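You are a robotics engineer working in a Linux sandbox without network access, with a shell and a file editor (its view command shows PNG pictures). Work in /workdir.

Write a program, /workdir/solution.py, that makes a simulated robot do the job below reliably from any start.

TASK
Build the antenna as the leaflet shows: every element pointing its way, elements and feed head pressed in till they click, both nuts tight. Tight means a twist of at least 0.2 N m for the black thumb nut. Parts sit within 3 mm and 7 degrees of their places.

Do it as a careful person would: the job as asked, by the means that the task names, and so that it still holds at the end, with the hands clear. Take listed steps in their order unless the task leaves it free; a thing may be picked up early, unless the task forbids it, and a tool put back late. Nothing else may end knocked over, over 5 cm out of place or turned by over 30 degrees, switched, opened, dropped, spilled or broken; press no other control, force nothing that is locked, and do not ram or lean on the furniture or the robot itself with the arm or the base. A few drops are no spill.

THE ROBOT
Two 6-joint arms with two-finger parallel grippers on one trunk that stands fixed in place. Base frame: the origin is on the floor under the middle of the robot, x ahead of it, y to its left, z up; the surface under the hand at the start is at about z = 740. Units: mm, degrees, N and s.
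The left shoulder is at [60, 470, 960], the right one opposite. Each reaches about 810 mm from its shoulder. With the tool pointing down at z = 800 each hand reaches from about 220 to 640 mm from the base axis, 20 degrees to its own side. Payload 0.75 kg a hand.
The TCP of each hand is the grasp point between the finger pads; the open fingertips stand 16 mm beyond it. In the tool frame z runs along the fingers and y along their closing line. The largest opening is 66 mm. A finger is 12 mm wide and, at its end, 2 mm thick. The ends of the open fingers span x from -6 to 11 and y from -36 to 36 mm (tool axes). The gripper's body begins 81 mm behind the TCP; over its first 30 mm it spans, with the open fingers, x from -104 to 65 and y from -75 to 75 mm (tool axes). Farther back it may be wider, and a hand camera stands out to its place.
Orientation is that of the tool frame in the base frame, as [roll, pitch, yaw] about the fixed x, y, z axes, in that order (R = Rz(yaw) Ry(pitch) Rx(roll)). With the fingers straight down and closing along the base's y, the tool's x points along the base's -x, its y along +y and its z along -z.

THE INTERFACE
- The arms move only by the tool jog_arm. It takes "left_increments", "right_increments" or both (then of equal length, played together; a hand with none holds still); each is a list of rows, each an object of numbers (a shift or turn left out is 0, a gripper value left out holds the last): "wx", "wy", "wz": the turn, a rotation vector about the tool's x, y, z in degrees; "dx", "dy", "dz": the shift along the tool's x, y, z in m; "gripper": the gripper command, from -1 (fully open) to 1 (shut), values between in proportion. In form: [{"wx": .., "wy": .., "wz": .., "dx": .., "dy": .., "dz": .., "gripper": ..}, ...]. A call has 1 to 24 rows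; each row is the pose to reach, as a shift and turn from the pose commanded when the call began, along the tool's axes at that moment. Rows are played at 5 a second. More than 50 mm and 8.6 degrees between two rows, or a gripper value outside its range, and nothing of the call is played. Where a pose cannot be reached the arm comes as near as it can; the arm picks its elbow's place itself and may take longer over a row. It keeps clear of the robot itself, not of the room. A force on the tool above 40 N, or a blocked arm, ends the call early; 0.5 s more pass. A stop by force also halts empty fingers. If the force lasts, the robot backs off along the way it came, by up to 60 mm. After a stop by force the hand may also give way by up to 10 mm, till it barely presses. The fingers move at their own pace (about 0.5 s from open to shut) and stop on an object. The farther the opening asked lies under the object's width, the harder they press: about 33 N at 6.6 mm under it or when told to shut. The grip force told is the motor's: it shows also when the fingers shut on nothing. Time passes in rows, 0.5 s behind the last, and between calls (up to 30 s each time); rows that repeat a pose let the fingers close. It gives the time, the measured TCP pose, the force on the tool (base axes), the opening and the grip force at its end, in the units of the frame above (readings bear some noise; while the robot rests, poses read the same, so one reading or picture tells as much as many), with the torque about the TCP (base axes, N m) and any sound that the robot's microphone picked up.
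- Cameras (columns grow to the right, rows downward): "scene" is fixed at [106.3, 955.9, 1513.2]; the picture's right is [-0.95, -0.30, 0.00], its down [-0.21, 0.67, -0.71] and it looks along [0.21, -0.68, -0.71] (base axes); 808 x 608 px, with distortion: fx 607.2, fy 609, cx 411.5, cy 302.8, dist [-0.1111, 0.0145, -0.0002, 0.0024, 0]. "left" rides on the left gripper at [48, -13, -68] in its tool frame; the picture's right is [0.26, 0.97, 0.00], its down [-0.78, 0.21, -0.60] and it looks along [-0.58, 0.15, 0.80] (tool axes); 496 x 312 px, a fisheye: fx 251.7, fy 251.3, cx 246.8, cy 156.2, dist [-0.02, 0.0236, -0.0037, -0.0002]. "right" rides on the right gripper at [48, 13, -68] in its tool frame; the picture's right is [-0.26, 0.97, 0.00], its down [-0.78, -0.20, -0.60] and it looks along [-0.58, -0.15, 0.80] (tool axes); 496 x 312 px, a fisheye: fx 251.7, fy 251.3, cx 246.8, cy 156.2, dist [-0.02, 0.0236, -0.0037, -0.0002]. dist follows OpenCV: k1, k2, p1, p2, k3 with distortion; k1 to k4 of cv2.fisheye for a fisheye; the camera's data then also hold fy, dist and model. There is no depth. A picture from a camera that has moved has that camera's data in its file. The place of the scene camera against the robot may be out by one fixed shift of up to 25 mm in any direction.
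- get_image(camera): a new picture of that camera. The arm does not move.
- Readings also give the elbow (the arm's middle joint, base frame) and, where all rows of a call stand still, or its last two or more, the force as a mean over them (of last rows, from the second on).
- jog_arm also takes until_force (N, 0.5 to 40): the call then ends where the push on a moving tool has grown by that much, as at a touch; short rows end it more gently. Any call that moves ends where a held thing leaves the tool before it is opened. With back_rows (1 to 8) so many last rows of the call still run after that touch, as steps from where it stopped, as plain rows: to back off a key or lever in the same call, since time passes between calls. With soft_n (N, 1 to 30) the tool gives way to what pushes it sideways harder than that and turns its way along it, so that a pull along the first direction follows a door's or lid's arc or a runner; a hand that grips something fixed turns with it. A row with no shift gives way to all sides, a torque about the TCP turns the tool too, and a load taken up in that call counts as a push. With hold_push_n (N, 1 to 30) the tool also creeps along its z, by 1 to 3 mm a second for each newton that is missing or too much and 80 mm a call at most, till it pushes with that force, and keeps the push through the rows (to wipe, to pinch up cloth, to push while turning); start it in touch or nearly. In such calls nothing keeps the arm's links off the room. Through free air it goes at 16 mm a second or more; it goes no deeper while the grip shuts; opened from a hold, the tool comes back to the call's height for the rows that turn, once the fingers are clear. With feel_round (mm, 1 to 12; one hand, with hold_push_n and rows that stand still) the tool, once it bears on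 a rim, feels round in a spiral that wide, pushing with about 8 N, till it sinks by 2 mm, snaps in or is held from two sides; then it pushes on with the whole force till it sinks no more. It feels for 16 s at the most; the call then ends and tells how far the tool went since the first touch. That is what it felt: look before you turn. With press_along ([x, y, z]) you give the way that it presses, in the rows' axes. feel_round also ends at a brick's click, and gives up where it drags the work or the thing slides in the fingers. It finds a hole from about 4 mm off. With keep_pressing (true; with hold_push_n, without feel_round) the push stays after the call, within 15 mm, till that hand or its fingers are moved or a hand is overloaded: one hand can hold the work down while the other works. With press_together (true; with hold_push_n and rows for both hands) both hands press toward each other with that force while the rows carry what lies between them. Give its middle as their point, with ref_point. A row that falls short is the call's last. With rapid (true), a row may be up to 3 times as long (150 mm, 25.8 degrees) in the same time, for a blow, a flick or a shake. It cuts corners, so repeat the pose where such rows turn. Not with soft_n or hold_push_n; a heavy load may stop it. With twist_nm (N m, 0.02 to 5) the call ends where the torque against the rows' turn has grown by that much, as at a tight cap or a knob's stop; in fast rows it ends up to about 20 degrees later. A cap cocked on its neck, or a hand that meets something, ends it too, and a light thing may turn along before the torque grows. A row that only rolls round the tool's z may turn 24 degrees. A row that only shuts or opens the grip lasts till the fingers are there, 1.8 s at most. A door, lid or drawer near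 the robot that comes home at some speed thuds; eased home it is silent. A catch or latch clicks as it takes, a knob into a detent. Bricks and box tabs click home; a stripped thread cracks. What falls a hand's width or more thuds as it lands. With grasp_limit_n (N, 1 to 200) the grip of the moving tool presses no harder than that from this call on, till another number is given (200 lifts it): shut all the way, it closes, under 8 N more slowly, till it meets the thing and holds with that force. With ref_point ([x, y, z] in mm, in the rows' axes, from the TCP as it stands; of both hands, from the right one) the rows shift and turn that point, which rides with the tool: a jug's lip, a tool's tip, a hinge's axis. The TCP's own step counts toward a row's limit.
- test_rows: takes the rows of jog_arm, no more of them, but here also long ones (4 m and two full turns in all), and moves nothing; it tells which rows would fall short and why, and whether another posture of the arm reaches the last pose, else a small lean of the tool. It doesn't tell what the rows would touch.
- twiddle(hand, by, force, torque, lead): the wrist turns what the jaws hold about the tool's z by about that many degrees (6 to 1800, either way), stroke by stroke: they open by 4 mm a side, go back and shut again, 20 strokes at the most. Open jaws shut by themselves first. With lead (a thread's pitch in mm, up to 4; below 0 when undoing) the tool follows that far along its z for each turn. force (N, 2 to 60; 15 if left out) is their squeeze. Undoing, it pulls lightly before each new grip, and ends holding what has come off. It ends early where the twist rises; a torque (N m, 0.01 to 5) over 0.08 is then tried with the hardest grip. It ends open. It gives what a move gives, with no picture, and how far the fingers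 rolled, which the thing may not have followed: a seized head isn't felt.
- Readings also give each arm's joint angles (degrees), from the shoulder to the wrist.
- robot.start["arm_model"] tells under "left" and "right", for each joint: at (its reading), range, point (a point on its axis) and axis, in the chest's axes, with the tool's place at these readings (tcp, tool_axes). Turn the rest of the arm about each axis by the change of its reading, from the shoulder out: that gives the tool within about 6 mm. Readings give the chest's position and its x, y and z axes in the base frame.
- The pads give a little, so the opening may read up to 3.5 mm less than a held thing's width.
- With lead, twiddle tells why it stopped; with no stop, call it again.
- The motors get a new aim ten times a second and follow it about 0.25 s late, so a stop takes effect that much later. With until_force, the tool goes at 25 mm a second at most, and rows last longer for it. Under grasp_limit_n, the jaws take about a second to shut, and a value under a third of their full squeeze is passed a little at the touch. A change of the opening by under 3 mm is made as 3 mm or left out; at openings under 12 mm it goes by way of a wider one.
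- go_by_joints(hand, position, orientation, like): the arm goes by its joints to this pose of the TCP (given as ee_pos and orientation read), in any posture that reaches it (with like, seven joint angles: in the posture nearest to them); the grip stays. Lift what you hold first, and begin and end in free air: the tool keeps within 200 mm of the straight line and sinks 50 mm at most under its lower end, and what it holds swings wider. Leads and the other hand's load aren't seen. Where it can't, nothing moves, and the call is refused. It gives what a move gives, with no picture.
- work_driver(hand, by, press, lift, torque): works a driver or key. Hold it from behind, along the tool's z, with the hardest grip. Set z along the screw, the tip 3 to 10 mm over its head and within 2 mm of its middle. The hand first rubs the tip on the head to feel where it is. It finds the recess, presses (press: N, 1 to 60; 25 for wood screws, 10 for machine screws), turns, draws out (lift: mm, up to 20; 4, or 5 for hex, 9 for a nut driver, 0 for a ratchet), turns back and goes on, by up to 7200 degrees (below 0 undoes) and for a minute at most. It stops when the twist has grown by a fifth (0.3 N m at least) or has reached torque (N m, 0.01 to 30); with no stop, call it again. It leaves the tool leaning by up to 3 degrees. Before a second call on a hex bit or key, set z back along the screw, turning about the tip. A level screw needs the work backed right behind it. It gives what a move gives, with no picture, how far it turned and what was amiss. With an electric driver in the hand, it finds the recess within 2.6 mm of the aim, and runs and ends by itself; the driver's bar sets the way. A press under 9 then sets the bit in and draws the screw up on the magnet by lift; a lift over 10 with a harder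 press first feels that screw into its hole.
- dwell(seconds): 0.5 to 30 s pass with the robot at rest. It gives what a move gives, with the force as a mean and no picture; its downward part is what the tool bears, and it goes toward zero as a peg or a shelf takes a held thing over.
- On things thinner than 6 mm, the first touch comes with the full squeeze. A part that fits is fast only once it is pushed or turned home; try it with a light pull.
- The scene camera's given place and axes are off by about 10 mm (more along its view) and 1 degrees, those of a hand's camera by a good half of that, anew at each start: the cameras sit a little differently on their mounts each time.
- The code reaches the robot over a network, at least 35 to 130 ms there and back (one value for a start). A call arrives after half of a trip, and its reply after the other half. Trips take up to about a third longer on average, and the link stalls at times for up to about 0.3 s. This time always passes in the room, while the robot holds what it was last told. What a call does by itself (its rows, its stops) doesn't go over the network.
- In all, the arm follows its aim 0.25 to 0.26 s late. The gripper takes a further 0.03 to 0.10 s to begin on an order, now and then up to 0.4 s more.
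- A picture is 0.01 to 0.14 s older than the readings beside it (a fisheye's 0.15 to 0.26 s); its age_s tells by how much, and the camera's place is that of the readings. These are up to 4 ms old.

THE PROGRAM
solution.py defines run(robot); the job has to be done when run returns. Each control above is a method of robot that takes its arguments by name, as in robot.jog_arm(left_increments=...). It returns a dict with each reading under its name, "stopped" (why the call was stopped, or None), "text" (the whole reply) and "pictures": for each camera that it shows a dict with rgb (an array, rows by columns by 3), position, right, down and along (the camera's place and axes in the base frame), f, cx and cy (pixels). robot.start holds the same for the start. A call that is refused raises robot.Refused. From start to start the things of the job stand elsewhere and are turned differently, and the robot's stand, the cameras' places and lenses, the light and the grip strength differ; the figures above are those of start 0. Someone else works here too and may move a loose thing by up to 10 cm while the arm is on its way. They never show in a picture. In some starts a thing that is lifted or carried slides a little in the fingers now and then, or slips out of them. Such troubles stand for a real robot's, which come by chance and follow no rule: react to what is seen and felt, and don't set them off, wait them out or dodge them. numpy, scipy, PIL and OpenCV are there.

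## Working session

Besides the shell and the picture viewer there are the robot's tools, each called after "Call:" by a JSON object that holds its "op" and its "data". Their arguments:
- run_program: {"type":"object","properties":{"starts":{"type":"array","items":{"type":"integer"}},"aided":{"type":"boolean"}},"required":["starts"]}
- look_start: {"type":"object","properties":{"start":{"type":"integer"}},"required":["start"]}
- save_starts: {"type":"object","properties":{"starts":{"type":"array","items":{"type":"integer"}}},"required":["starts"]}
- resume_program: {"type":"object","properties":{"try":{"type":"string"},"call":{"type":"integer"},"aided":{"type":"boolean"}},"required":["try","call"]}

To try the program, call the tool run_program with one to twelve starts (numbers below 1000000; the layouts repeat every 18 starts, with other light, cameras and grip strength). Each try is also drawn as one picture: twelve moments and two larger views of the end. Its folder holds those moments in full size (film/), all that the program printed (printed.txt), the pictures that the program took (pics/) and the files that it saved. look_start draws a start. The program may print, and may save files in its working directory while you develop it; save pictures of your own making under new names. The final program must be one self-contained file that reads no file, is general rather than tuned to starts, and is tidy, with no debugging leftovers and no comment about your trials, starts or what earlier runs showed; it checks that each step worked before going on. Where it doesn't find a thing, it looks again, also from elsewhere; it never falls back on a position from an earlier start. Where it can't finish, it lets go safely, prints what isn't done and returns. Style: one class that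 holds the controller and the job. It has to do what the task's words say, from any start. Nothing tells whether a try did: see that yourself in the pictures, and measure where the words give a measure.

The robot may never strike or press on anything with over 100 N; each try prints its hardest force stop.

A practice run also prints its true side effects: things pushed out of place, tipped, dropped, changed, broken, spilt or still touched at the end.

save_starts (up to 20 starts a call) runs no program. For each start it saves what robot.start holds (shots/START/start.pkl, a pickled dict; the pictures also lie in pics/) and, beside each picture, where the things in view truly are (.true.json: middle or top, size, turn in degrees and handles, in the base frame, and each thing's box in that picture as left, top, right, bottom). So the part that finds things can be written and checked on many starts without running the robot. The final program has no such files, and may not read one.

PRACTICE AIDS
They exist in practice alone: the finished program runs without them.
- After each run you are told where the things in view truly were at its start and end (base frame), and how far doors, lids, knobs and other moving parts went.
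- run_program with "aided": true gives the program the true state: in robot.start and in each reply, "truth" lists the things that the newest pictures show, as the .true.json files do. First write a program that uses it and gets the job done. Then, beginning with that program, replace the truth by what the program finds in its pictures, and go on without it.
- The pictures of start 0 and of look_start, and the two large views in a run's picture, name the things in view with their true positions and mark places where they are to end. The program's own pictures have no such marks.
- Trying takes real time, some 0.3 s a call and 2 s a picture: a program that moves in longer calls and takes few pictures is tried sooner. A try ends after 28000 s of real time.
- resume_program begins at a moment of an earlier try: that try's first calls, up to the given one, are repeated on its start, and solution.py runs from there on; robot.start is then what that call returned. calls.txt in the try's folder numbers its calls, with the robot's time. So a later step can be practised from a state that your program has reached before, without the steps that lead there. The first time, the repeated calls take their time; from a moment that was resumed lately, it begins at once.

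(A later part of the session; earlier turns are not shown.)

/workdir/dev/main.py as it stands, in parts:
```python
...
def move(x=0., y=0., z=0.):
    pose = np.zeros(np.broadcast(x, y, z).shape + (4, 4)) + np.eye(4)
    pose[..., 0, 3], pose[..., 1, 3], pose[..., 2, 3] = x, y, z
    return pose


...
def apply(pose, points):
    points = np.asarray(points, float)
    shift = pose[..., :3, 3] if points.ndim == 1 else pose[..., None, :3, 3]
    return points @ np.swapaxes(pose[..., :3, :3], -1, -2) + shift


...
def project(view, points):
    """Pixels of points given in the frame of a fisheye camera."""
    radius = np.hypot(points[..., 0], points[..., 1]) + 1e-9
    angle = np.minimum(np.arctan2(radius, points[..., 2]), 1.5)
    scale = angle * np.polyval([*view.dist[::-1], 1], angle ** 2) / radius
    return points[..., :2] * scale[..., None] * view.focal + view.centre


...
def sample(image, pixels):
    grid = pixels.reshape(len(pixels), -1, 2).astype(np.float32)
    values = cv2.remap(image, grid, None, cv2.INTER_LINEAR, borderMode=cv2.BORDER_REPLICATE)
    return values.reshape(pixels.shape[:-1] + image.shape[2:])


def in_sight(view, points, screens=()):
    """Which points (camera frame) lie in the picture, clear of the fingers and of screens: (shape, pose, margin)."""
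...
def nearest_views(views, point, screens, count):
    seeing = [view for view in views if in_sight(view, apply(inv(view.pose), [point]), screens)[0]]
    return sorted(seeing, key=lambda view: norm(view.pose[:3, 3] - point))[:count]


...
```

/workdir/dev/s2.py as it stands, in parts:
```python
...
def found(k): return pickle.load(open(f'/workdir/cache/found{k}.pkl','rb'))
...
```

```bash
cd /workdir; cat src/d_see.py src/e_kin.py
```

```text
# ---------------------------------------------------------------- pictures: fitting shapes to their edges

def project(view, points):
    """Pixels of points given in the frame of a fisheye camera."""
    radius = np.hypot(points[..., 0], points[..., 1]) + 1e-9
    angle = np.minimum(np.arctan2(radius, points[..., 2]), 1.5)
    scale = angle * np.polyval([*view.dist[::-1], 1], angle ** 2) / radius
    return points[..., :2] * scale[..., None] * view.focal + view.centre


def rays(view, pixels):
    flat = (np.asarray(pixels, float) - view.centre) / view.focal
    radius = norm(flat, axis=-1, keepdims=True) + 1e-9
    angle = radius
    for _ in range(5):
        angle = radius / np.polyval([*view.dist[::-1], 1], angle ** 2)
    return np.concatenate([flat / radius * np.sin(angle), np.cos(angle)], -1)


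def sample(image, pixels):
    grid = pixels.reshape(len(pixels), -1, 2).astype(np.float32)
    values = cv2.remap(image, grid, None, cv2.INTER_LINEAR, borderMode=cv2.BORDER_REPLICATE)
    return values.reshape(pixels.shape[:-1] + image.shape[2:])


def in_sight(view, points, screens=()):
    """Which points (camera frame) lie in the picture, clear of the fingers and of screens: (shape, pose, margin)."""
    pixels = project(view, points)
    size = np.array(view.mask.shape[::-1])
    seen = ((pixels > 3) & (pixels < size - 4)).all(1)
    column, row = np.clip(pixels.round().astype(int), 0, size - 1).T
    seen &= view.mask[row, column] > norm(points, axis=1)
    for shape, pose, margin in screens:
        local = inv(pose) @ view.pose
        ends, eye = apply(local, points), local[:3, 3]
        course = unit(ends - eye)
        near = seen & (norm(np.cross(course, shape.middle - eye), axis=1) < shape.radius + margin)
        if near.any():
            seen[near] = entry(shape, eye, (ends - .4 * course)[near], margin) > 1
    return seen


def edge_points(view, shape, pose, screens=(), pitch=3.):
    """Points on the visible edges of a shape, with their pixels and the edges' normals in the picture."""
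    local = inv(view.pose) @ pose
    eye, edges = inv(local)[:3, 3], shape.edges
    front = [np.einsum('ij,ij->i', edges[:, k:k + 3], eye - edges[:, :3]) > 0 for k in (6, 9)]
    crease = front[0] & front[1] & (edges[:, 18] > 0)
    shown = (front[0] != front[1]) | crease | (edges[:, 19] < 0)
    edges, crease = edges[shown], crease[shown]
    length = norm(project(view, apply(local, edges[:, :3])) - project(view, apply(local, edges[:, 3:6])), axis=1)
    counts = np.where(length > .8, np.clip(length / pitch, 1, 40), 0).astype(int)
    index = np.repeat(np.arange(len(edges)), counts)
    share = (np.arange(len(index)) - np.repeat(np.cumsum(counts) - counts, counts) + .5) / counts[index]
    points = edges[index, :3] + share[:, None] * (edges[index, 3:6] - edges[index, :3])
    seen = in_sight(view, apply(local, points), [(shape, pose, 0.), *screens])
    points, edges, crease = points[seen], edges[index[seen]], crease[index[seen]]
    ahead = apply(local, points)
    pixels = project(view, ahead)
    slopes = np.stack([project(view, ahead + .01 * axis) - pixels for axis in np.eye(3)], -1) / .01
    along, away = (np.einsum('nij,nj->ni', slopes, way @ local[:3, :3].T)
                   for way in (edges[:, 3:6] - edges[:, :3], edges[:, 12:15]))
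    normals = unit(along[:, ::-1] * [1, -1])
    normals *= np.where((normals * away).sum(1, keepdims=True) < 0, -1, 1)
    return Record(points=points, ahead=ahead, pixels=pixels, normals=normals, crease=crease, solid=edges[:, 19],
                  paint=edges[:, 15:18] * ~crease[:, None], slope=np.einsum('ni,nij->nj', normals, slopes))


def response(paint, change):
    """How well a change of colour per pixel, going outward across an edge, suits the edge's paint."""
    return np.where(paint.any(-1), -(paint * change).sum(-1), .8 * norm(change, axis=-1))


def match_edges(view, found, reach):
    """Adds to edge points the offset (pixels) and the strength of the best edge within reach."""
    steps = np.arange(-reach - 1.5, reach + 1.6, .5)
    line = found.pixels[:, None] + steps[:, None] * found.normals[:, None]
    side = found.normals[:, None, ::-1] * [1, -1]
    profile = sum(sample(view.image, line + k * side) for k in (-1, 0, 1)) / 3 * view.gain
    answer = response(found.paint[:, None], (profile[:, 4:] - profile[:, :-4]) / 2)
    steps, inner = steps[3:-3], answer[:, 1:-1]
    peaks = (inner >= answer[:, :-2]) & (inner > answer[:, 2:])
    best = (peaks * np.sqrt(np.maximum(inner, 0)) * np.exp(-(steps / (reach + .5)) ** 2)).argmax(1)
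    rows = np.arange(len(best))
    before, peak, after = (answer[rows, best + k] for k in range(3))
    found.offset = steps[best] + np.clip(.25 * (after - before) / (2 * peak - before - after + 1e-9), -.25, .25)
    found.strength = np.clip(peak / .04 - .4, 0, 1) * peaks[rows, best]
    return found


def fit(views, shape, guess, spread, screens=(), reaches=(5, 3, 2, 1.5), start=None):
    """The pose of a shape that suits the pictures best. spread: how far it may lie from guess along and about
    its own axes (six numbers). Gives the pose, the matches and the share of the edge points that agree."""
    pose, stiffness = guess if start is None else start, 1 / np.square(spread, dtype=float)
    matches, good = [], np.zeros(0)
    for reach in reaches:
        matches = [(view, edge_points(view, shape, pose, screens)) for view in views]
        matches = [(view, match_edges(view, found, reach)) for view, found in matches if len(found.points)]
        if not matches:
            return Record(pose=pose, score=0., count=0, good=np.zeros(0), solid=np.zeros(0), knowledge=np.zeros((6, 6)))
        slope = np.vstack([found.slope @ view.pose[:3, :3].T @ pose[:3, :3] for view, found in matches])
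        points, offset, strength, crease = (np.concatenate([getattr(found, name) for _, found in matches])
                                            for name in ('points', 'offset', 'strength', 'crease'))
        jacobian = np.c_[slope, np.radians(np.cross(points, slope))]
        astray, step = to_step(inv(guess) @ pose), np.zeros(6)
        for width in reach * np.array([1, .6, .4, .3, .3]):
            weight = strength * np.where(crease, .5, 1) / (1 + ((offset - jacobian @ step) / width) ** 2) ** 2 / reach
            step = np.linalg.solve(jacobian.T * weight @ jacobian + np.diag(stiffness),
                                   jacobian.T @ (weight * offset) - stiffness * astray)
        pose = pose @ to_pose(step)
        good = strength * np.exp(-(offset - jacobian @ step) ** 2)
    return Record(pose=pose, matches=matches, good=good[~crease], count=(~crease).sum(),
                  score=good[~crease].sum() / max((~crease).sum(), 1), knowledge=jacobian.T * good ** 2 @ jacobian / 4,
                  solid=np.concatenate([found.solid for _, found in matches])[~crease])


def slide(view, shape, pose, reach, screens=(), step=2):
    """Shifts the drawing of a shape over the picture. Gives the best score and the turn of the camera that it means."""
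    found = edge_points(view, shape, pose, screens, 5.)
    if len(found.points) < 8:
        return 0., np.eye(4)
    keep = np.linspace(0, len(found.points) - 1, min(len(found.points), 160)).astype(int)
    ahead, normals, paint = found.ahead[keep], found.normals[keep], found.paint[keep]
    middle = unit(unit(ahead).mean(0))
    across = unit(np.cross(middle, [0, 1, .01]))
    grid = np.arange(-reach, reach + .1, step) / view.focal[0]
    turns = Rotation.from_rotvec([a * across + b * np.cross(middle, across) for a in grid for b in grid]).as_matrix()
    pixels = project(view, ahead @ turns.transpose(0, 2, 1))
    soft = cv2.GaussianBlur(view.image, (0, 0), step / 2)
    change = (sample(soft, pixels + normals) - sample(soft, pixels - normals)) * view.gain / 2
    scores = (np.tanh(response(paint, change) / .06) * np.where(paint.any(1), 1, .5)).mean(1)
    best = np.eye(4)
    best[:3, :3] = turns[scores.argmax()]
    return scores.max(), best


# ---------------------------------------------------------------- the arms

DOWN = np.diag([-1., 1., -1., 1.])
TIP = move(3.8, 0, 15.6)                    # the grip frame, midway between the fingertips, in the tool frame
UPPER_ARM, FOREARM, HAND, BEND = 305.853, 300., 199.744, 11.227
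LOWEST = np.array([-170, -95, 23, -165, 14, -170])
HIGHEST = np.array([170, 66, 170, 165, 121, 170])
SAG = np.array([0, .75, .3, 0, 0, 0])        # how far each joint rests from its aim, friction aside
FRICTION = np.array([.13, .9, .22, .08, .2, .12])   # how far each joint lags behind its aim
OPEN = 66.
# An arm's errors: joint offsets, give of the wrist joints under the hand's weight, the camera's seat.
USUAL_ERRORS = np.r_[0, -.2, -.15, 0, 0, 0, 0, -.3, 1.2, np.zeros(6)]
ERROR_SPREAD = np.r_[.9, .6, .6, 2, 1.6, 2.7, .3, .4, .3, [.3] * 3, [.2] * 3]


def links(side, joints):
    """The frames of the six joints (each turns about its own z or y) and of the tool."""
    joints = np.moveaxis(joints, -1, 0)
    frames = [move(60, 470 * side, 960) @ turn('z', joints[0])]
    frames.append(frames[-1] @ turn('y', joints[1] + BEND))
    frames.append(frames[-1] @ move(z=UPPER_ARM) @ turn('y', joints[2] - BEND))
    frames.append(frames[-1] @ move(z=FOREARM) @ turn('z', joints[3]))
    frames.append(frames[-1] @ turn('y', joints[4]))
    frames.append(frames[-1] @ turn('z', joints[5]))
    return frames + [frames[-1] @ move(z=HAND)]


def solve_joints(side, tool):
    """The joint angles for a pose of the tool, elbow up; out of reach, those of the stretched arm."""
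    x, y, z = np.moveaxis(tool[..., :3, 3] - HAND * tool[..., :3, 2] - (60, 470 * side, 960), -1, 0)
    cosine = (x * x + y * y + z * z - UPPER_ARM ** 2 - FOREARM ** 2) / (2 * UPPER_ARM * FOREARM)
    elbow = np.arccos(np.clip(cosine, -1, 1))
    shoulder = np.arctan2(np.hypot(x, y), z) - np.arctan2(FOREARM * np.sin(elbow), UPPER_ARM + FOREARM * np.cos(elbow))
    waist, shoulder, elbow = np.degrees([np.arctan2(y, x), shoulder, elbow])
    rest = np.moveaxis(turn('y', -shoulder - elbow) @ turn('z', -waist) @ tool, (-2, -1), (0, 1))
    wrist = np.arctan2([rest[1, 2], np.hypot(rest[0, 2], rest[1, 2]), rest[2, 1]], [rest[0, 2], rest[2, 2], -rest[2, 0]])
    return np.stack([waist, shoulder - BEND, elbow + BEND, *np.degrees(wrist)], -1)


def leeway(joints):
    """How far the joints are from the nearest of their limits."""
    return np.minimum(joints - LOWEST, HIGHEST - joints).min(-1)


def joint_path(side, stations, pace):
    """Joint angles that lead through the stations, in steps that move the fingertips by about pace."""
    path = [np.array(stations[:1])]
    for a, b in zip(stations, stations[1:]):
        poses = links(side, np.linspace(a, b, 9))[-1] @ TIP
        far, turned = gap(poses[:-1], poses[1:])
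        path.append(np.linspace(a, b, int(8 * np.maximum(far, 5 * turned).max() / pace) + 2)[1:])
    return np.vstack(path)


def joint_errors(side, joints, errors):
    """What has to be added to the readings of the joints to get their true angles."""
    frames = links(side, joints)
    lever = apply(frames[5], [-44, -3, 100]) - frames[3][..., :3, 3]
    torques = [.0069 * (lever[..., 0] * link[..., 1, axis] - lever[..., 1] * link[..., 0, axis])
               for link, axis in zip(frames[3:], (2, 1, 2))]
    return errors[:6] + np.stack([0 * torques[0]] * 3 + torques, -1) * np.r_[0, 0, 0, errors[6:9]]


def grip_pose(side, readings, errors):
    return links(side, readings + joint_errors(side, readings, errors))[-1] @ TIP


def calibrate(arms, boom):
    """Finds the arms' errors and the lower boom's place from all sightings of that boom."""
    def misfit(values):
        pose = move(*values[:2], BOOM_TOP) @ turn('z', values[2])
        rows = [values[2:3]]
        for arm, errors in zip(arms, values[3:].reshape(2, -1)):
            rows.append((errors - USUAL_ERRORS) / ERROR_SPREAD)
            if arm.sightings:
                readings, seen, root = map(np.array, zip(*arm.sightings))
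                cameras = grip_pose(arm.side, readings, errors) @ to_pose(errors[9:]) @ arm.mount
                off = np.einsum('nij,nj->ni', root, to_step(inv(cameras @ seen) @ pose))
                size = (off ** 2).sum(1, keepdims=True) / 30 + 1e-9
                rows.append((off * np.sqrt(np.log1p(size) / size)).ravel())
        return np.concatenate(rows)
    values = np.r_[to_step(boom)[[0, 1, 5]], arms[0].errors, arms[1].errors]
    values = least_squares(misfit, values, x_scale='jac', max_nfev=15).x
    arms[0].errors, arms[1].errors = values[3:].reshape(2, -1)
    return move(*values[:2], BOOM_TOP) @ turn('z', values[2])
```

```bash
cd /workdir; cat src/f_find.py src/h_ctl.py
```

```text
# ---------------------------------------------------------------- pictures: finding things

def make_view(picture, pose, gain=None, mask=None):
    """gain makes the bench top's colour (1, 1, 1); mask holds the depth from which each pixel is hidden."""
    image = picture['rgb'].astype(np.float32)
    return Record(image=image, pose=pose, dist=np.array(picture['dist']), focal=np.array([picture['f'], picture['fy']]),
                  centre=np.array([picture['cx'], picture['cy']]), blobs={},
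                  gain=1 / np.median(image[:70].reshape(-1, 3), 0) if gain is None else gain,
                  mask=np.full(image.shape[:2], 1e9, np.float32) if mask is None else mask)


def find_mount(view, width):
    """The camera's true seat in the grip frame, from a view of the open fingers posed at its nominal seat."""
    fingers, camera, tries = finger_outline(width), view.pose, []
    for depth in range(-18, 19, 6):
        point = camera[:3, 2] * depth
        swing = slide(view, fingers, move(*point), 60, step=3)[1]
        start = move(*apply(camera @ swing @ inv(camera), point))
        tries.append(fit([view], fingers, np.eye(4), [6, 6, 6, .3, .3, .3], start=start, reaches=(8, 5, 3, 2)))
    best = max(tries, key=lambda result: result.score)
    return inv(best.pose) @ camera, best.score


def finger_mask(view, mount, width):
    """The depth at which each line of sight of a hand's camera meets that hand's fingers."""
    height, breadth = view.mask.shape
    pixels = np.stack(np.meshgrid(np.arange(0, breadth, 2), np.arange(0, height, 2)), -1).reshape(-1, 2) + .5
    fingers = make_shape([(finger_solid(side, width), 'black') for side in (1, -1)], spacing=50)
    depth = 1e3 * entry(fingers, mount[:3, 3], apply(mount, rays(view, pixels) * 1e3), .6)
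    depth = cv2.erode(depth.reshape(height // 2, -1).astype(np.float32), np.ones((3, 3)))
    return cv2.resize(depth, (breadth, height), interpolation=cv2.INTER_NEAREST)


def painted(view, paint, colours):
    """Which of these colours of a view may be the given paint."""
    grey = (colours * view.gain * [.88, 1, 1.14]).astype(np.float32)
    hue, saturation, value = np.moveaxis(cv2.cvtColor(grey.reshape(-1, 1, 3), cv2.COLOR_RGB2HSV).reshape(grey.shape), -1, 0)
    if paint == 'white':
        return (saturation < .2) & (value > 1.45)
    if paint == 'metal':
        return (saturation < .2) & (value > 1.15)
    if paint == 'black':
        return value < .68
    window, least = dict(green=(35, .27), blue=(18, .42), purple=(25, .27), wood=(14, .17)).get(paint, (13, .3))
    return (abs(wrap(hue - HUES[paint])) < window) & (saturation > least) & (value > .45)


def blobs(view, paint):
    """The lines of sight to the patches of a paint, and the angles (radians) that they span."""
    if paint not in view.blobs:
        area = (painted(view, paint, view.image) & (view.mask > 1e3)).astype(np.uint8)
        if paint in ('white', 'black'):
            area = cv2.morphologyEx(area, cv2.MORPH_OPEN, cv2.getStructuringElement(cv2.MORPH_ELLIPSE, (7, 7)))
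        _, _, stats, middles = cv2.connectedComponentsWithStats(area)
        keep = stats[1:, 4] > 4
        view.blobs[paint] = (rays(view, middles[1:][keep]) @ view.pose[:3, :3].T,
                             np.sqrt(stats[1:, 4][keep]) / view.focal[0])
    return view.blobs[paint]


def at_height(eye, courses, height):
    return eye + courses * (height - eye[..., 2:]) / np.minimum(courses[..., 2:], -1e-3)


def band_pose(views, height, wanted, screens=()):
    """The level pose of a boom that explains most patches of the bands' colours, and how many of its bands show."""
    points, colours = [np.zeros((0, 3))], []
    for view, (index, colour) in itertools.product(views, enumerate(COLOURS)):
        found = at_height(view.pose[:3, 3], blobs(view, colour)[0], height - 3)
        found = found[in_sight(view, apply(inv(view.pose), found), screens) & (abs(found[:, 0] - 450) < 300)]
        points.append(found)
        colours += [index] * len(found)
    points, colours = np.vstack(points)[:, :2], np.array(colours, int)
    few = np.unique(np.c_[(points / 8).round(), colours], axis=0, return_index=True)[1]
    first, second = (index.ravel() for index in np.meshgrid(few, few))
    course, best = points[first] - points[second], (0., np.eye(4))
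    for a, b in itertools.combinations(range(len(BANDS)), 2):
        span = BANDS[a, 1] - BANDS[b, 1]
        pairs = (colours[first] == a // 2) & (colours[second] == b // 2) & (abs(norm(course, axis=1) - span) < 6)
        poses = (move(*points[first[pairs]].T, height) @ turn('z', np.degrees(np.arctan2(*(course[pairs] * [-1, 1]).T)))
                 @ move(*-BANDS[a]))
        poses = poses[wanted(poses)]
        if span > 80 and len(poses):
            bands = apply(poses, BANDS)[..., :2]
            scores = sum(np.exp(-(norm(bands[:, k, None] - points[colours == k // 2], axis=-1).min(1, initial=99) / 6) ** 2)
                         for k in range(len(BANDS)))
            best = max(best, (scores.max(), poses[scores.argmax()]), key=lambda pair: pair[0])
    return best[::-1]


def plan_view(views, area, height, screens):
    """The directions of the edges in a map of the bench at one height, with cells of 2 mm."""
    cells = np.stack(np.meshgrid(np.arange(*area[0], 2.), np.arange(*area[1], 2.), height, indexing='ij'), -1)[:, :, 0]
    total, weights = 0, 1e-30
    for view in views:
        ahead = apply(inv(view.pose), cells.reshape(-1, 3))
        weight = in_sight(view, ahead, screens) * (100 * (view.pose[2, 3] - height) / (ahead ** 2).sum(1)) ** 6
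        weight = weight.reshape(cells.shape[:2] + (1,))
        total = total + weight * view.gain * sample(view.image, project(view, ahead.reshape(cells.shape)))
        weights = weights + weight
    return Record(cells=cells, slopes=np.gradient(cv2.GaussianBlur(total / weights, (0, 0), .8), axis=(0, 1)))


def outline_poses(plan, shape, yaws, count):
    """The level poses at which the edges of a shape at its height zero suit a map best."""
    edges = shape.edges[(abs(shape.edges[:, [2, 5]]).max(1) < .1) & (shape.edges[:, 19] >= 0)]
    points = np.vstack([np.linspace(edge[[0, 1, 2, 12, 13, 14]], edge[[3, 4, 5, 12, 13, 14]],
                                    2 + int(norm(edge[:3] - edge[3:6]) / 2)) for edge in edges])
    slopes = [slope @ -edges[0, 15:18] for slope in plan.slopes]
    slopes = (slopes / (np.hypot(*slopes) + .04)).astype(np.float32)
    size, scores = int(shape.radius / 2) + 2, []
    for yaw in yaws:
        cells = tuple((apply(turn('z', yaw), points[:, :3])[:, :2] / 2).round().astype(int).T + size)
        kernels = np.zeros((2, 2 * size + 1, 2 * size + 1), np.float32)
        for kernel, normals in zip(kernels, unit(apply(turn('z', yaw), points[:, 3:])[:, :2]).T):
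            np.add.at(kernel, cells, normals / len(points))
        scores.append(sum(cv2.filter2D(slope, -1, kernel, borderType=cv2.BORDER_CONSTANT)
                          for slope, kernel in zip(slopes, kernels)))
    turns, scores, poses = np.argmax(scores, 0), np.max(scores, 0), []
    for _ in range(count):
        cell = np.unravel_index(scores.argmax(), scores.shape)
        poses.append(move(*plan.cells[cell]) @ turn('z', yaws[turns[cell]]))
        scores[norm(plan.cells - plan.cells[cell], axis=-1) < 20] = -1
    return poses


def meeting_points(views, paint, sizes, wanted):
    """Where lines of sight to patches of a paint meet; with a single view, where they reach the bench."""
    found = [(view.pose[:3, 3], course, span, index) for index, view in enumerate(views)
             for course, span in zip(*blobs(view, paint))]
    if not found:
        return []
    eyes, courses, spans, owners = map(np.array, zip(*found))
    heights = TABLE + np.r_[9, 6:62:3]
    points = np.stack([at_height(eyes, courses, height) for height in heights], 1)
    size = spans[:, None] * norm(points - eyes[:, None], axis=-1)
    ray, level = np.nonzero((size > sizes[0]) & (size < sizes[1]) & wanted(points))
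    points, used = points[ray, level], np.unique(ray)
    if not len(used):
        return []
    agree = np.exp(-(norm(np.cross(points[:, None] - eyes[used], courses[used]), axis=-1) / 5) ** 2)
    result = []
    while len(result) < 12:
        support = sum(agree[:, owners[used] == owner].max(1) for owner in set(owners[used]))
        best = (support * np.where(level == 0, 1, .85)).argmax()
        if support[best] < min(1.4, .9 * len(views)):
            break
        result.append(points[best])
        taken = agree[best] > .1
        agree[:, taken] = 0
        agree[np.isin(ray, used[taken])] = 0
    return result


def nearest_views(views, point, screens, count):
    seeing = [view for view in views if in_sight(view, apply(inv(view.pose), [point]), screens)[0]]
    return sorted(seeing, key=lambda view: norm(view.pose[:3, 3] - point))[:count]


def paint_share(views, points, paint, screens):
    """For each point, the share of the views seeing it that show the paint there."""
    hits, seen = .1, .25
    for view in views:
        ahead = apply(inv(view.pose), points.reshape(-1, 3))
        visible = in_sight(view, ahead, screens)
        hits = hits + (visible & painted(view, paint, sample(view.image, project(view, ahead))))
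        seen = seen + visible
    return (hits / seen).reshape(points.shape[:-1])


def rod_poses(views, thing, hub, screens):
    """Poses of an element with its hub at a point, one for each way that its peg may point."""
    end = thing.shape.corners[:, 0].max()
    poses = (move(*hub) @ turn('z', np.arange(0, 360, 2.))[:, None] @ turn('y', np.arange(-12, 33, 3.))).reshape(-1, 4, 4)
    poses = poses[apply(poses, [end, 0, 0])[:, 2] > TABLE - 2]
    rod = paint_share(views, apply(poses, np.linspace([18, 0, 0], [end - 17, 0, 0], 4)), 'metal', screens)
    cap = paint_share(views, apply(poses, [end - 6, 0, 0]), thing.paint, screens)
    return poses[(rod.mean(1) + cap).argmax()] @ turn('x', np.arange(0, 360, 45.))


def merit(result):
    """Counts the edges that a fit explains against those that it leaves unexplained."""
    return (result.good - .45).sum()


def best_fit(views, shape, guesses, spread, screens):
    """The best fit from any of the guesses that keeps above the bench, or None."""
    def above(pose, slack):
        return apply(pose, shape.corners)[:, 2].min() > TABLE - slack
    tries = [fit(views, shape, guess, spread, screens, (4, 2)) for guess in guesses if above(guess, 8)]
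    tries = [fit(views, shape, result.pose, spread, screens, (3, 2, 1.5)) for result in sorted(tries, key=merit)[-4:]]
    return max((result for result in tries if result.count > 8 and above(result.pose, 4)), key=merit, default=None)


def find_part(views, thing, point, screens):
    """The best fit of a small part around a point, or None."""
    views = nearest_views(views, point, screens, 4)
    if not views:
        return None
    if thing.kind == 'element':
        guesses = rod_poses(views, thing, point, screens)
    else:
        square_sided = thing.kind == 'feed head'
        upright = turn('z', np.arange(0, 90 if square_sided else 1, 18.))
        lying = turn('z', np.arange(0, 360 if square_sided else 180, 20.)) @ turn('x', 90)
        guesses = move(*point) @ np.concatenate([upright, lying] + [upright @ turn('x', 180)] * square_sided)
    return best_fit(views, thing.shape, guesses, [5, 5, 5, 8, 8, 8], screens)


class Antenna:
    """The controller and the job. A step that goes wrong raises RuntimeError, and the job takes it up again."""

    def __init__(self, robot):
        self.robot = robot
        self.arms = [Record(name=name, side=side, errors=USUAL_ERRORS, sightings=[], lead=np.zeros(6), masks={},
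                            load=None) for name, side in (('left', 1), ('right', -1))]
        self.read(robot.start)

    # ------------------------------------------------------------ moving

    def read(self, reply):
        self.reply = reply
        for arm in self.arms:
            arm.tool = move(*reply[arm.name + '_ee_pos'])
            arm.tool[:3, :3] = Rotation.from_euler('xyz', reply[arm.name + '_orientation'], degrees=True).as_matrix()
            arm.opening = reply[arm.name + '_gripper_width']
            self.take_readings(arm, solve_joints(arm.side, arm.tool))
        return reply

    @staticmethod
    def take_readings(arm, readings):
        arm.readings = readings
        arm.joints = readings + joint_errors(arm.side, readings, arm.errors)
        arm.pose = links(arm.side, arm.joints)[-1] @ TIP

    def jog(self, arm, steps, opening=None, **options):
        """Plays steps (mm and degrees) from the commanded pose of the tool."""
        rows = [dict(zip(('dx', 'dy', 'dz', 'wx', 'wy', 'wz'), (step * [.001, .001, .001, 1, 1, 1]).tolist()))
                for step in np.asarray(steps, float)]
        if opening is not None:
            rows = [dict(row, gripper=float(np.clip(1 - 2 * opening / OPEN, -1, 1))) for row in rows]
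        return self.read(self.robot.jog_arm(**{arm.name + '_increments': rows}, **options))

    def follow(self, arm, path, opening=None, extra=0.):
        """Leads the joints through true angles, one set a row, aiming each ahead by as much as friction holds it back."""
        reached, lead, aims = arm.readings, arm.lead, [arm.readings + arm.lead]
        for target in path - joint_errors(arm.side, path, arm.errors):
            moving = abs(target - reached) > .02
            lead, reached = np.where(moving, np.sign(target - reached) * FRICTION, lead), np.where(moving, target, reached)
            aims.append(reached + lead * (1 + extra))
        poses = links(arm.side, aims - SAG)[-1]
        far, turned = gap(poses[:-1], poses[1:])
        counts = np.maximum(far / 44, turned / 7.8).astype(int) + 1
        aims = np.vstack([aims[0], *[np.linspace(a, b, n + 1)[1:] for a, b, n in zip(aims, aims[1:], counts)], aims[-1]])
        poses = links(arm.side, aims - SAG)[-1]
        for first in range(0, len(poses) - 1, 24):
            stopped = self.jog(arm, to_step(inv(poses[first]) @ poses[first + 1:first + 25]), opening)['stopped']
            if stopped:
                arm.lead = np.zeros(6)
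                raise RuntimeError(f'the {arm.name} arm was stopped: {stopped}')
        arm.lead = lead

    def line(self, arm, goal, opening=None, pace=12.):
        """Moves the fingertips straight to a pose, easing in."""
        far, turned = gap(arm.pose, goal)
        shares = np.linspace(0, 1, int(max(far / pace, turned / 4) + 2.5))[1:]
        path = solve_joints(arm.side, between(arm.pose, goal, np.sin(shares * np.pi / 2)) @ inv(TIP))
        if leeway(path).min() < -4:
            raise RuntimeError(f'the {arm.name} arm cannot reach that far')
        self.follow(arm, path, opening)

    def settle(self, arm, goal, tolerances, point=(0, 0, 0)):
        """Nudges the joints until a point that rides with the hand is where it is when the hand is at the goal.
        tolerances: along and about the room's axes. Joints that need not turn back for it do most of the work."""
        stuck = np.zeros(6)
        for _ in range(14):
            poses = links(arm.side, arm.joints + np.r_[np.zeros((1, 6)), np.eye(6) / 10])[-1] @ TIP
            errors = np.c_[apply(poses, point) - apply(goal, point), to_step(poses @ inv(goal))[:, 3:]] / tolerances
            if abs(errors[0]).max() < 1:
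                return True
            slopes, effort = (errors[1:] - errors[0]).T * 10, np.full(6, .5)
            for _ in range(2):
                change = -np.linalg.solve(slopes.T @ slopes + np.diag(effort), slopes.T @ errors[0])
                effort = np.where(change * arm.lead < 0, 40 * FRICTION, .5)
            change = np.where(abs(change) * norm(slopes, axis=0) > .25, .85 * change, 0)
            before = arm.joints
            self.follow(arm, (arm.joints + change)[None], extra=.35 * (stuck * change > 0))
            stuck = np.where((arm.joints - before) * change < .25 * change ** 2, change, 0)
        return False

    def sweep(self, arm, stations, opening=None, pace=32.):
        """Moves by the joints through stations of true angles."""
        path = joint_path(arm.side, [arm.joints, *stations], pace)
        self.follow(arm, np.vstack([path[1:-1], path[-1] + (path[-2] - path[-1]) * np.array([[.45], [.15], [0]])]), opening)
```

```bash
cd /workdir; cat dev/build.py dev/dbg.py dev/c2.py dev/s1.py dev/s2.py dev/t1.py
```

```text
import glob
src=''.join(open(f).read() for f in sorted(glob.glob('/workdir/src/[a-z]_*.py')))
open('/workdir/dev/main.py','w').write(src)
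import sys,pickle; sys.path.insert(0,'/workdir/dev')
from main import *
from mont import mont
np.set_printoptions(precision=2,suppress=True,linewidth=200)
def rpose(r,h):
    P=move(*r[h+'_ee_pos']); P[:3,:3]=Rotation.from_euler('xyz',r[h+'_orientation'],degrees=True).as_matrix(); return P
def cpose(p):
    U,_,V=np.linalg.svd(np.array([p['right'],p['down'],p['along']]).T); P=move(*p['position']); P[:3,:3]=U@V; return P
def mkview(p,pose=None):
    im=p['rgb'].astype('f4'); g=1/np.median(im[:70].reshape(-1,3),0)
    return Record(image=im,gain=g,dist=np.array(p['dist']),focal=np.array([p['f'],p['fy']]),centre=np.array([p['cx'],p['cy']]),pose=cpose(p) if pose is None else pose,mask=np.full(im.shape[:2],1e9))
def canvas(v,s=3,gamma=.8): return cv2.resize((255*(np.asarray(v.image)/255.)**gamma).astype('u1'),None,fx=s,fy=s,interpolation=cv2.INTER_CUBIC)
def draw(im,v,shape,P,screens=(),col=(255,0,255),pitch=2):
    s=im.shape[1]/v.image.shape[1]; f=edge_points(v,shape,P,screens,pitch)
    for u,c in zip(f.pixels,f.crease): cv2.circle(im,tuple(((u+.5)*s-.5).round().astype(int).tolist()),1 if s>2.5 else 0,(0,255,255) if c else col,-1)
    return f
def wire(im,v,shape,P,col=(255,0,255)):
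    s=im.shape[1]/v.image.shape[1]; L=inv(v.pose)@P
    for e in shape.edges:
        q=apply(L,np.linspace(e[:3],e[3:6],12)); q=q[q[:,2]>2]
        if len(q)>1: cv2.polylines(im,[((project(v,q)+.5)*s-.5).round().astype('i4')],False,col,1)
def crop(im,v,pt,r):
    s=im.shape[1]/v.image.shape[1]; u=((project(v,apply(inv(v.pose),[pt]))[0]+.5)*s).tolist()
    return cv2.getRectSubPix(im,(int(2*r),int(2*r)),(round(u[0])-.5,round(u[1])-.5))
def shots(run,tag=None,cam=None):
    return [e for e in pickle.load(open(f'/workdir/runs/{run}/log.pkl','rb')) if e['kind']=='shot' and tag in(None,e['tag']) and cam in(None,e['cam'])]
def srun(k): return ('007' if k<9 else '008')+f'_start{k}'
def start(k): return pickle.load(open(f'/workdir/shots/{k}/start.pkl','rb'))
from dbg import *
import time
LB=lower_boom()
def repose(a,v): v.pose=grip_pose(a.side,v.readings,a.errors)@to_pose(a.errors[9:])@a.mount; v.blobs={}
def sight(a,v,B):
    repose(a,v); n=len(a.sightings)
    st=v.pose@slide(v,LB,B,40 if n<1 else 24 if n<4 else 12)[1]@inv(v.pose)@B
    r=fit([v],LB,st,[10,10,10,3,3,3],reaches=(7,5,3,2,1.5))
    if r.score>.45 and r.count>110:
        a.sightings.append((v.readings,inv(v.pose)@r.pose,np.linalg.cholesky(r.knowledge+1e-6*np.eye(6)).T)); return True
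def calib(k):
    s=start(k); arms=[]
    for h,side in(('left',1),('right',-1)):
        S=shots(srun(k),None,h); C0=inv(rpose(S[0]['r'],h)@TIP)@cpose(S[0]['pic'])
        gain=np.median([make_view(e['pic'],C0).gain for e in S[:7]],0)
        v=make_view(dict(S[0]['pic'],rgb=np.median([e['pic']['rgb'] for e in S[:7]],0)),C0,gain); C,sc=find_mount(v,65.9)
        mask=finger_mask(v,C,65.9); a=Record(name=h,side=side,mount=C,errors=USUAL_ERRORS,sightings=[],views=[make_view(e['pic'],C,gain,mask) for e in S],sc=sc)
        for v,e in zip(a.views,S): v.readings=solve_joints(side,rpose(e['r'],h)); repose(a,v)
        arms.append(a)
    L,R=arms; c=[band_pose([L.views[i]],BOOM_TOP,lambda P:(P[:,1,1]>.97)&(P[:,0,3]>370)) for i in(0,1,3,7)]; j=int(np.argmax([x[1] for x in c])); B=c[j][0]; j=(0,1,3,7)[j]
    for a,order in((L,[j]+[i for i in range(len(L.views)) if i!=j]),(R,[6,4,1,3,2,0,5]+list(range(7,len(R.views))))):
        for i in order:
            if sight(a,a.views[i],B): B=calibrate(arms,B)
    for a in arms:
        for v in a.views: repose(a,v); v.image=v.image.astype('u1')
    return arms,B
def cal(k):
    arms,B=pickle.load(open(f'/workdir/cache/cal{k}.pkl','rb'))
    for a in arms:
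        for v in a.views: v.image=v.image.astype('f4')
    return arms,B
if __name__=='__main__':
    for k in map(int,sys.argv[1:]):
        t=time.time(); arms,B=calib(k); pickle.dump((arms,B),open(f'/workdir/cache/cal{k}.pkl','wb'))
        print(k,to_step(B)[[0,1,5]].round(1),*[f"{a.sc:.2f} n{len(a.sightings)} {a.errors[:6].round(1)}" for a in arms],'%.0fs'%(time.time()-t))
from c2 import *
import json,glob
def things():
    T=[Record(kind='element',paint=c,shape=element(c),n=2) for c in COLOURS]
    return T+[Record(kind='feed head',paint='white',shape=feed_head(),n=1),Record(kind='spacer',paint='white',shape=collar(10,20,'white'),n=1),Record(kind='spacer',paint='brass',shape=collar(10,20,'brass'),n=1),Record(kind='nut',paint='black',shape=collar(13,17,'black'),n=2)]
TH=things(); UB=upper_boom(); ST=stand(); FX=fixtures(); LF=leaflet()
def survey(k):
    arms,B=cal(k); V=arms[0].views+arms[1].views; scr=[(LB,B,1.),(ST,B,0.)]; out=[]; t0=time.time()
    area=((B[0,3]-300,B[0,3]+290),(B[1,3]-730,B[1,3]+400)); plans={h:plan_view(V,area,TABLE+h,scr[:1]) for h in(8,19)}
    P=outline_poses(plan_view(V,((B[0,3]+100,B[0,3]+300),area[1]),TABLE,scr[:1]),LF,np.arange(-15,15,.5),1)[0]
    r=fit(nearest_views(V,apply(P,[20,0,30]),[],6),LF,P,[8,8,.1,.1,10,2],scr,(8,5,3,2)); out.append(('leaflet',LF,r)); leaf=r.pose
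    for name,(sh,h,n) in FX.items():
        rs=[fit(nearest_views(V,p[:3,3],scr,5),sh,placed(p,[*p[:2,3],TABLE+h]),[4,4,1,.3,.3,3],scr) for p in outline_poses(plans[8 if h<10 else 19],sh,np.arange(-45,45,2.),n+3)]
        rs.sort(key=merit,reverse=True); out+=[(name,sh,r) for r in rs[:n]]
    t1=time.time()
    P,n=band_pose(V,TABLE+25,lambda P:P[:,0,0]>-2,scr)
    G=P@move(z=-10)@turn('y',np.arange(0,360,90.))@move(z=10); Vs=nearest_views(V,apply(P,[0,-174,0]),[],6)
    r=best_fit(Vs,UB,G,[6,6,6,3,8,3],scr); out.append(('upper',UB,r)); scr.append((UB,r.pose,1.))
    def wanted(p):
        q=p.reshape(-1,3); ok=(q[:,0]>area[0][0])&(q[:,1]>area[1][0])&(q[:,1]<area[1][1])&((apply(inv(leaf),q)[:,0]<0)|(abs(apply(inv(leaf),q)[:,1])>230))&(q[:,0]<area[0][1]+30)
        for _,sh,r in out[1:8]+[(0,ST,Record(pose=B))]:
            if ok.any(): ok[ok]=distance(sh,apply(inv(r.pose),q[ok]))>3
        return ok.reshape(p.shape[:-1])
    for th in TH:
        rs=[]
        for p in meeting_points(V,th.paint,(13,42),wanted):
            r=find_part(V,th,p,scr)
            if r is not None and r.score>.3 and all(norm(r.pose[:3,3]-q.pose[:3,3])>10 for q in rs): rs.append(r)
        rs.sort(key=lambda r:-r.score); out+=[(th.paint+' '+th.kind,th.shape,r) for r in rs[:th.n]]
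        th.note=f"{th.paint[:2]}{th.kind[0]} "+'/'.join('%d'%(100*r.score) for r in rs[:th.n+1])
    print(k,'%.0f+%.0fs'%(t1-t0,time.time()-t1),*['%s %d'%(n[:2],100*r.score) for n,_,r in out[:8]],'|',*[th.note for th in TH],flush=True)
    for n,_,r in out: r.matches=None
    pickle.dump([(n,r) for n,_,r in out],open(f'/workdir/cache/found{k}.pkl','wb'))
if __name__=='__main__':
    for k in map(int,sys.argv[1:]): survey(k)
from s1 import *
SH={t.paint+' '+t.kind:t.shape for t in TH}; SH.update({n:v[0] for n,v in FX.items()},leaflet=LF,upper=UB)
def found(k): return pickle.load(open(f'/workdir/cache/found{k}.pkl','rb'))
if __name__=='__main__':
    k=int(sys.argv[1]); arms,B=cal(k); V=arms[0].views+arms[1].views; ims=[]
    for i in map(int,sys.argv[2:]):
        v=V[i]; im=canvas(v,2)
        for n,r in found(k): wire(im,v,SH[n],r.pose) if n in FX or n=='leaflet' else draw(im,v,SH[n],r.pose)
        wire(im,v,ST,B); ims.append(im[:480])
    mont(ims,2,s=.85)
import sys; sys.path.insert(0,'/workdir/dev')
from dbg import *
def tool(x,y,z,yaw,pitch,roll=0): return move(x,y,z)@turn('z',yaw)@turn('y',-pitch)@turn('x',roll)@DOWN
class D(Antenna):
    def follow(s,a,*x,**k):
        super().follow(a,*x,**k); s.e.append((a.pose[:3,3]-s.N[:3,3]).round(1).tolist())
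def run(robot):
    c=D(robot); L,R=c.arms; c.e=[]; c.N=np.eye(4); f=open('notes.txt','a')
    c.sweep(R,[solve_joints(-1,tool(270,-430,1000,0,0))])
    for P in [tool(450,300,960,0,0),tool(480,100,960,0,20),tool(280,600,930,90,0),tool(330,0,950,0,0,-45),tool(560,500,940,170,-10),tool(250,200,930,-40,0),tool(450,200,960,180,0),tool(500,400,960,0,10)]:
        c.e=[]; c.N=P; c.sweep(L,[solve_joints(1,P@inv(TIP))]); out=['sweep',c.e[0]]
        for N in (move(z=-30)@P,move(1,-1,-50)@P):
            c.e=[]; c.N=N; c.line(L,N); c.settle(L,N,[.5,.5,1,.7,.7,.7]); out+=['line',c.e[0],len(c.e),'max',abs(np.array(c.e[1:] or [0])).max(),c.e[-1]]
        a=L.pose; c.read(robot.dwell(seconds=3)); out+=['creep %.1f'%gap(a,L.pose)[0]]
        print(*out,file=f,flush=True)
        c.line(L,P)
```

View /workdir/start0/pics/000_scene.png

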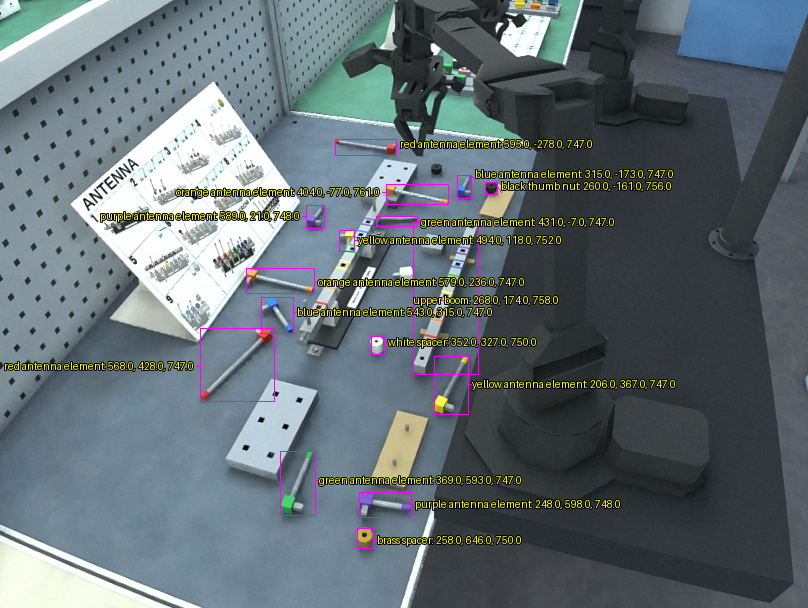

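```bash
cd /workdir; cat dev/collect.py | head -80; cat dev/mont.py; cat start0/pics/000_scene.true.json 2>/dev/null | head -c 300; ls start0/pics shots shots/0 shots/0/pics; ls runs/012_start5; cat runs/012_start5/printed.txt | head -c 2500
```

```text
import os,sys; sys.path.insert(0,'/workdir/dev')
from dbg import *
class C:
    def __init__(s,robot):
        s.robot=robot; s.log=[]; s.arms=[Record(name=n,side=k,half=np.array([.17,1.1,.42,.1,.25,.27]),slack=np.zeros(6)) for n,k in(('left',1),('right',-1))]
        s.read(robot.start)
    def say(s,*a): print(*a,file=open('notes.txt','a'))
    def read(s,r):
        s.r=r
        for a in s.arms: a.joints=solve_joints(a.side,rpose(r,a.name))
    def follow(s,a,path,hold=1,g=None):
        aim=a.joints-SAG-a.slack; start=aim; q=a.joints; aims=[]; way=np.zeros(6)
        for t in path:
            m=abs(t-q)>.05; way=np.where(m,np.sign(t-q),way); aim=np.where(m,t-SAG+way*a.half,aim); q=np.where(m,t,q); aims.append(aim)
        A=links(a.side,start)[-1]; poses=[]; last=A; pa=start
        for c in aims:
            P=links(a.side,c)[-1]; d=to_step(inv(last)@P); n=int(max(norm(d[:3])/42,norm(d[3:])/7.6))+1
            poses+=[links(a.side,pa+(c-pa)*k/n)[-1] for k in range(1,n+1)]; last=P; pa=c
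        poses+=[last]*hold; before=a.joints
        for k in range(0,len(poses),24):
            rows=[dict(zip(('dx','dy','dz','wx','wy','wz'),(to_step(inv(A)@P)*[.001,.001,.001,1,1,1]).tolist()),**({} if g is None else dict(gripper=g))) for P in poses[k:k+24]]
            s.read(s.robot.jog_arm(**{a.name+'_increments':rows})); A=poses[k:k+24][-1]
            if s.r['stopped']: s.say('STOP',s.r['stopped'])
        rev=(way*a.slack>.5*a.half)&(abs(path[-1]-before)<8)&(abs(path[-1]-before).max()<15)
        a.half=np.where(rev,np.clip(a.half-.15*(a.joints-path[-1])*way,.05,1.6),a.half)
        a.slack=np.clip(a.joints-SAG-aim,-a.half,a.half)
        s.log.append(dict(kind='move',h=a.name,t=path[-1],q=a.joints,before=before,aim=aim,way=way,half=a.half))
    def jmove(s,a,P,g=None):
        b=solve_joints(a.side,P); q=a.joints; F=[links(a.side,q+(b-q)*t)[-1] for t in np.linspace(0,1,11)]
        D=np.array([to_step(inv(x)@y) for x,y in zip(F,F[1:])]); n=int(10*max(norm(D[:,:3],axis=1).max()/36,norm(D[:,3:],axis=1).max()/6.5))+1
        s.follow(a,[q+(b-q)*k/n for k in range(1,n+1)],hold=2,g=g)
    def line(s,a,P,hold=1):
        A=links(a.side,a.joints)[-1]; d=to_step(inv(A)@P); n=int(max(norm(d[:3])/10,norm(d[3:])/3))+1
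        s.follow(a,[solve_joints(a.side,between(A,P,k/n)) for k in range(1,n+1)],hold)
    def shot(s,a,tag):
        p=s.robot.get_image(camera=a.name)['pictures'][a.name]
        s.log.append(dict(kind='shot',cam=a.name,pic=p,r={k:v for k,v in s.r.items() if k not in('pictures','text')},tag=tag,slack=a.slack))
def ok(a,P):
    q=solve_joints(a.side,P); return (q>LOWEST).all() and (q<HIGHEST).all() and q[2]>28
def tool(x,y,z,yaw,pitch,roll=0): return move(x,y,z)@turn('z',yaw)@turn('y',-pitch)@turn('x',roll)@DOWN
def run(robot):
    c=C(robot); L,R=c.arms; rng=np.random.default_rng(1)
    try:
        c.jmove(R,tool(270,-430,1000,0,0),-1)
        V={L:0} if 0 else None
        left=[(330,130,980,0,0,0),(420,230,920,0,0,0),(540,240,960,170,-30,0),(420,330,930,-70,5,0),(400,90,930,60,10,-10),(420,180,900,10,0,25),(370,200,900,-20,35,0),
              (250,330,1000,0,0,0),(260,620,1000,0,0,0),(400,680,1000,0,0,0),(540,640,1000,0,10,0),(570,400,1000,0,10,0),(420,480,1000,0,0,0),(330,560,1000,160,0,0),(400,560,1000,75,0,0)]
        right=[(330,-30,980,0,0,0),(400,40,920,0,10,20),(480,0,960,170,-25,-15),(420,-10,930,70,10,0),(430,100,930,100,25,-20),(410,-20,900,-30,-5,20),(380,80,900,20,35,0),
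              (250,-20,1000,0,0,0),(260,-270,1000,0,0,0),(400,-300,1000,0,0,0),(550,-280,1000,0,10,0),(540,-110,1000,20,20,0),(330,-200,1000,-160,0,0),(400,-180,1000,-75,0,0)]
        for a,views in((L,left),(R,right)):
            for k,v in enumerate(views):
                P=tool(*v)
                if not ok(a,P): c.say('unreach',a.name,v,solve_joints(a.side,P)); continue
                c.jmove(a,P); c.shot(a,'boom' if k<7 else 'survey')
                if k in(1,5):
                    for i in range(3):
                        N=P@to_pose(rng.normal(0,[2,2,2 if i<2 else 15,1,1,1])); e=[]
                        for it in range(3):
                            c.line(a,N); d=to_step(inv(N)@links(a.side,a.joints)[-1]); e.append((round(norm(d[:3]),1).item(),round(norm(d[3:]),1).item()))
                        c.say(e,a.half)
            c.jmove(a,tool(270,430*a.side,1000,0,0))
    finally: pickle.dump(c.log,open('log.pkl','wb'))
import cv2, numpy as np
def mont(ims,cols,path='/workdir/v/a.png',s=1,rgb=True):
    ims=[cv2.resize(np.ascontiguousarray(i),None,fx=s,fy=s,interpolation=cv2.INTER_CUBIC if s>1 else cv2.INTER_AREA) if s!=1 else i for i in ims]
    H=max(i.shape[0] for i in ims); W=max(i.shape[1] for i in ims)
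    ims=[cv2.copyMakeBorder(np.ascontiguousarray(i),0,H-i.shape[0],0,W-i.shape[1],0) for i in ims]
    while len(ims)%cols: ims.append(ims[0]*0)
    m=np.vstack([np.hstack(ims[k:k+cols]) for k in range(0,len(ims),cols)])
    cv2.imwrite(path,m[...,::-1] if rgb else m)
shots:
0
1
10
11
12
13
14
15
16
17
2
3
4
5
6
7
8
9

shots/0:
pics
start.pkl

shots/0/pics:
000_left.json
000_left.png
000_left.true.json
000_right.json
000_right.png
000_right.true.json
000_scene.json
000_scene.png
000_scene.true.json

start0/pics:
000_left.json
000_left.png
000_right.json
000_right.png
000_scene.json
000_scene.png
calls.txt
film
film.png
notes.txt
pics
printed.txt
solution.py
```

```bash
cd /workdir/dev; export OMP_NUM_THREADS=1 OPENBLAS_NUM_THREADS=1; cat > w1.py <<'E'
from s2 import *
for k in range(0,18,2):
    arms,B=cal(k); V=arms[0].views+arms[1].views; F=found(k); scr=[(LB,B,1.)]; out=[]
    def val(P,pts):
        o=[]
        for v in nearest_views(V,P[:3,3],scr,6):
            a=apply(inv(v.pose)@P,np.array(pts,float)); s=in_sight(v,a)
            c=sample(v.image,project(v,a))*v.gain*[.88,1,1.14]; o+=list(c.max(1)[s])
        return np.percentile(o,[20,50,80]).round(2) if o else None
    seen=set()
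    for n,r in F:
        if n in seen: continue
        seen.add(n); P=r.pose; T=move(*P[:3,3])
        if n=='rack': out+=[n,val(P,[(0,0,0),(0,25,0),(0,-25,0),(30,25,0)])]
        if n=='holder': out+=['hold',val(P,[(14,14,0),(-14,-14,0),(14,-14,0)])]
        if n=='white feed head': out+=['feed',val(T,[(5,0,11),(-5,0,11),(0,5,11)])]
        if n=='white spacer': out+=['sp',val(T,[(7,0,10),(-7,0,10),(0,7,10)])]
        if n=='black nut': out+=['nut',val(T,[(8,0,8),(-8,0,8),(0,8,8)])]
    out+=['boom',val(B,[(0,-67,0),(0,-120,0),(0,-20,0)]),'plate',val(B,[(-28,-30,-65),(-28,-290,-65),(28,-100,-65)])]
    print(k,*out)
E
python3 w1.py
```

```text
0 rack [1.79 1.85 1.89] hold [1.62 1.71 1.78] feed [2.19 2.37 2.49] sp [2.39 2.48 2.52] nut [0.54 0.58 0.61] boom None plate None
2 rack [1.84 1.88 2.02] hold [1.58 1.67 1.81] feed [2.45 2.54 2.75] sp [1.64 1.87 2.23] nut [0.52 0.54 0.55] boom None plate None
4 rack [1.87 1.93 2.07] hold [1.57 1.87 1.97] feed [2.01 2.08 2.2 ] sp [2.08 2.15 2.23] nut [0.46 0.58 0.66] boom None plate None
6 rack [1.81 1.97 2.08] hold [1.56 1.84 1.97] feed [2.29 2.37 2.53] sp [2.32 2.49 2.58] nut [0.54 0.59 0.73] boom None plate None
8 rack [1.73 1.77 1.85] hold [1.62 1.87 1.99] feed [2.01 2.2  2.32] sp [1.42 1.68 2.12] nut [0.56 0.59 0.62] boom None plate None
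10 rack [1.8  1.9  1.96] hold [1.51 1.59 1.82] feed [2.08 2.15 2.22] sp [1.41 1.79 1.84] nut [0.47 0.52 0.57] boom None plate None
12 rack [1.57 1.65 1.74] hold [1.57 1.63 1.69] feed [1.74 2.23 2.26] sp [1.37 1.57 1.71] nut [0.53 0.55 0.6 ] boom None plate None
14 rack [1.62 1.67 1.84] hold [1.39 1.46 1.55] feed [2.23 2.44 2.5 ] sp [2.36 2.49 2.5 ] nut [0.34 0.38 0.48] boom None plate None
16 rack [1.56 1.61 1.65] hold [1.41 1.56 1.7 ] feed [1.52 1.63 1.74] sp [1.52 1.69 1.87] nut [0.53 0.6  0.65] boom None plate None
```

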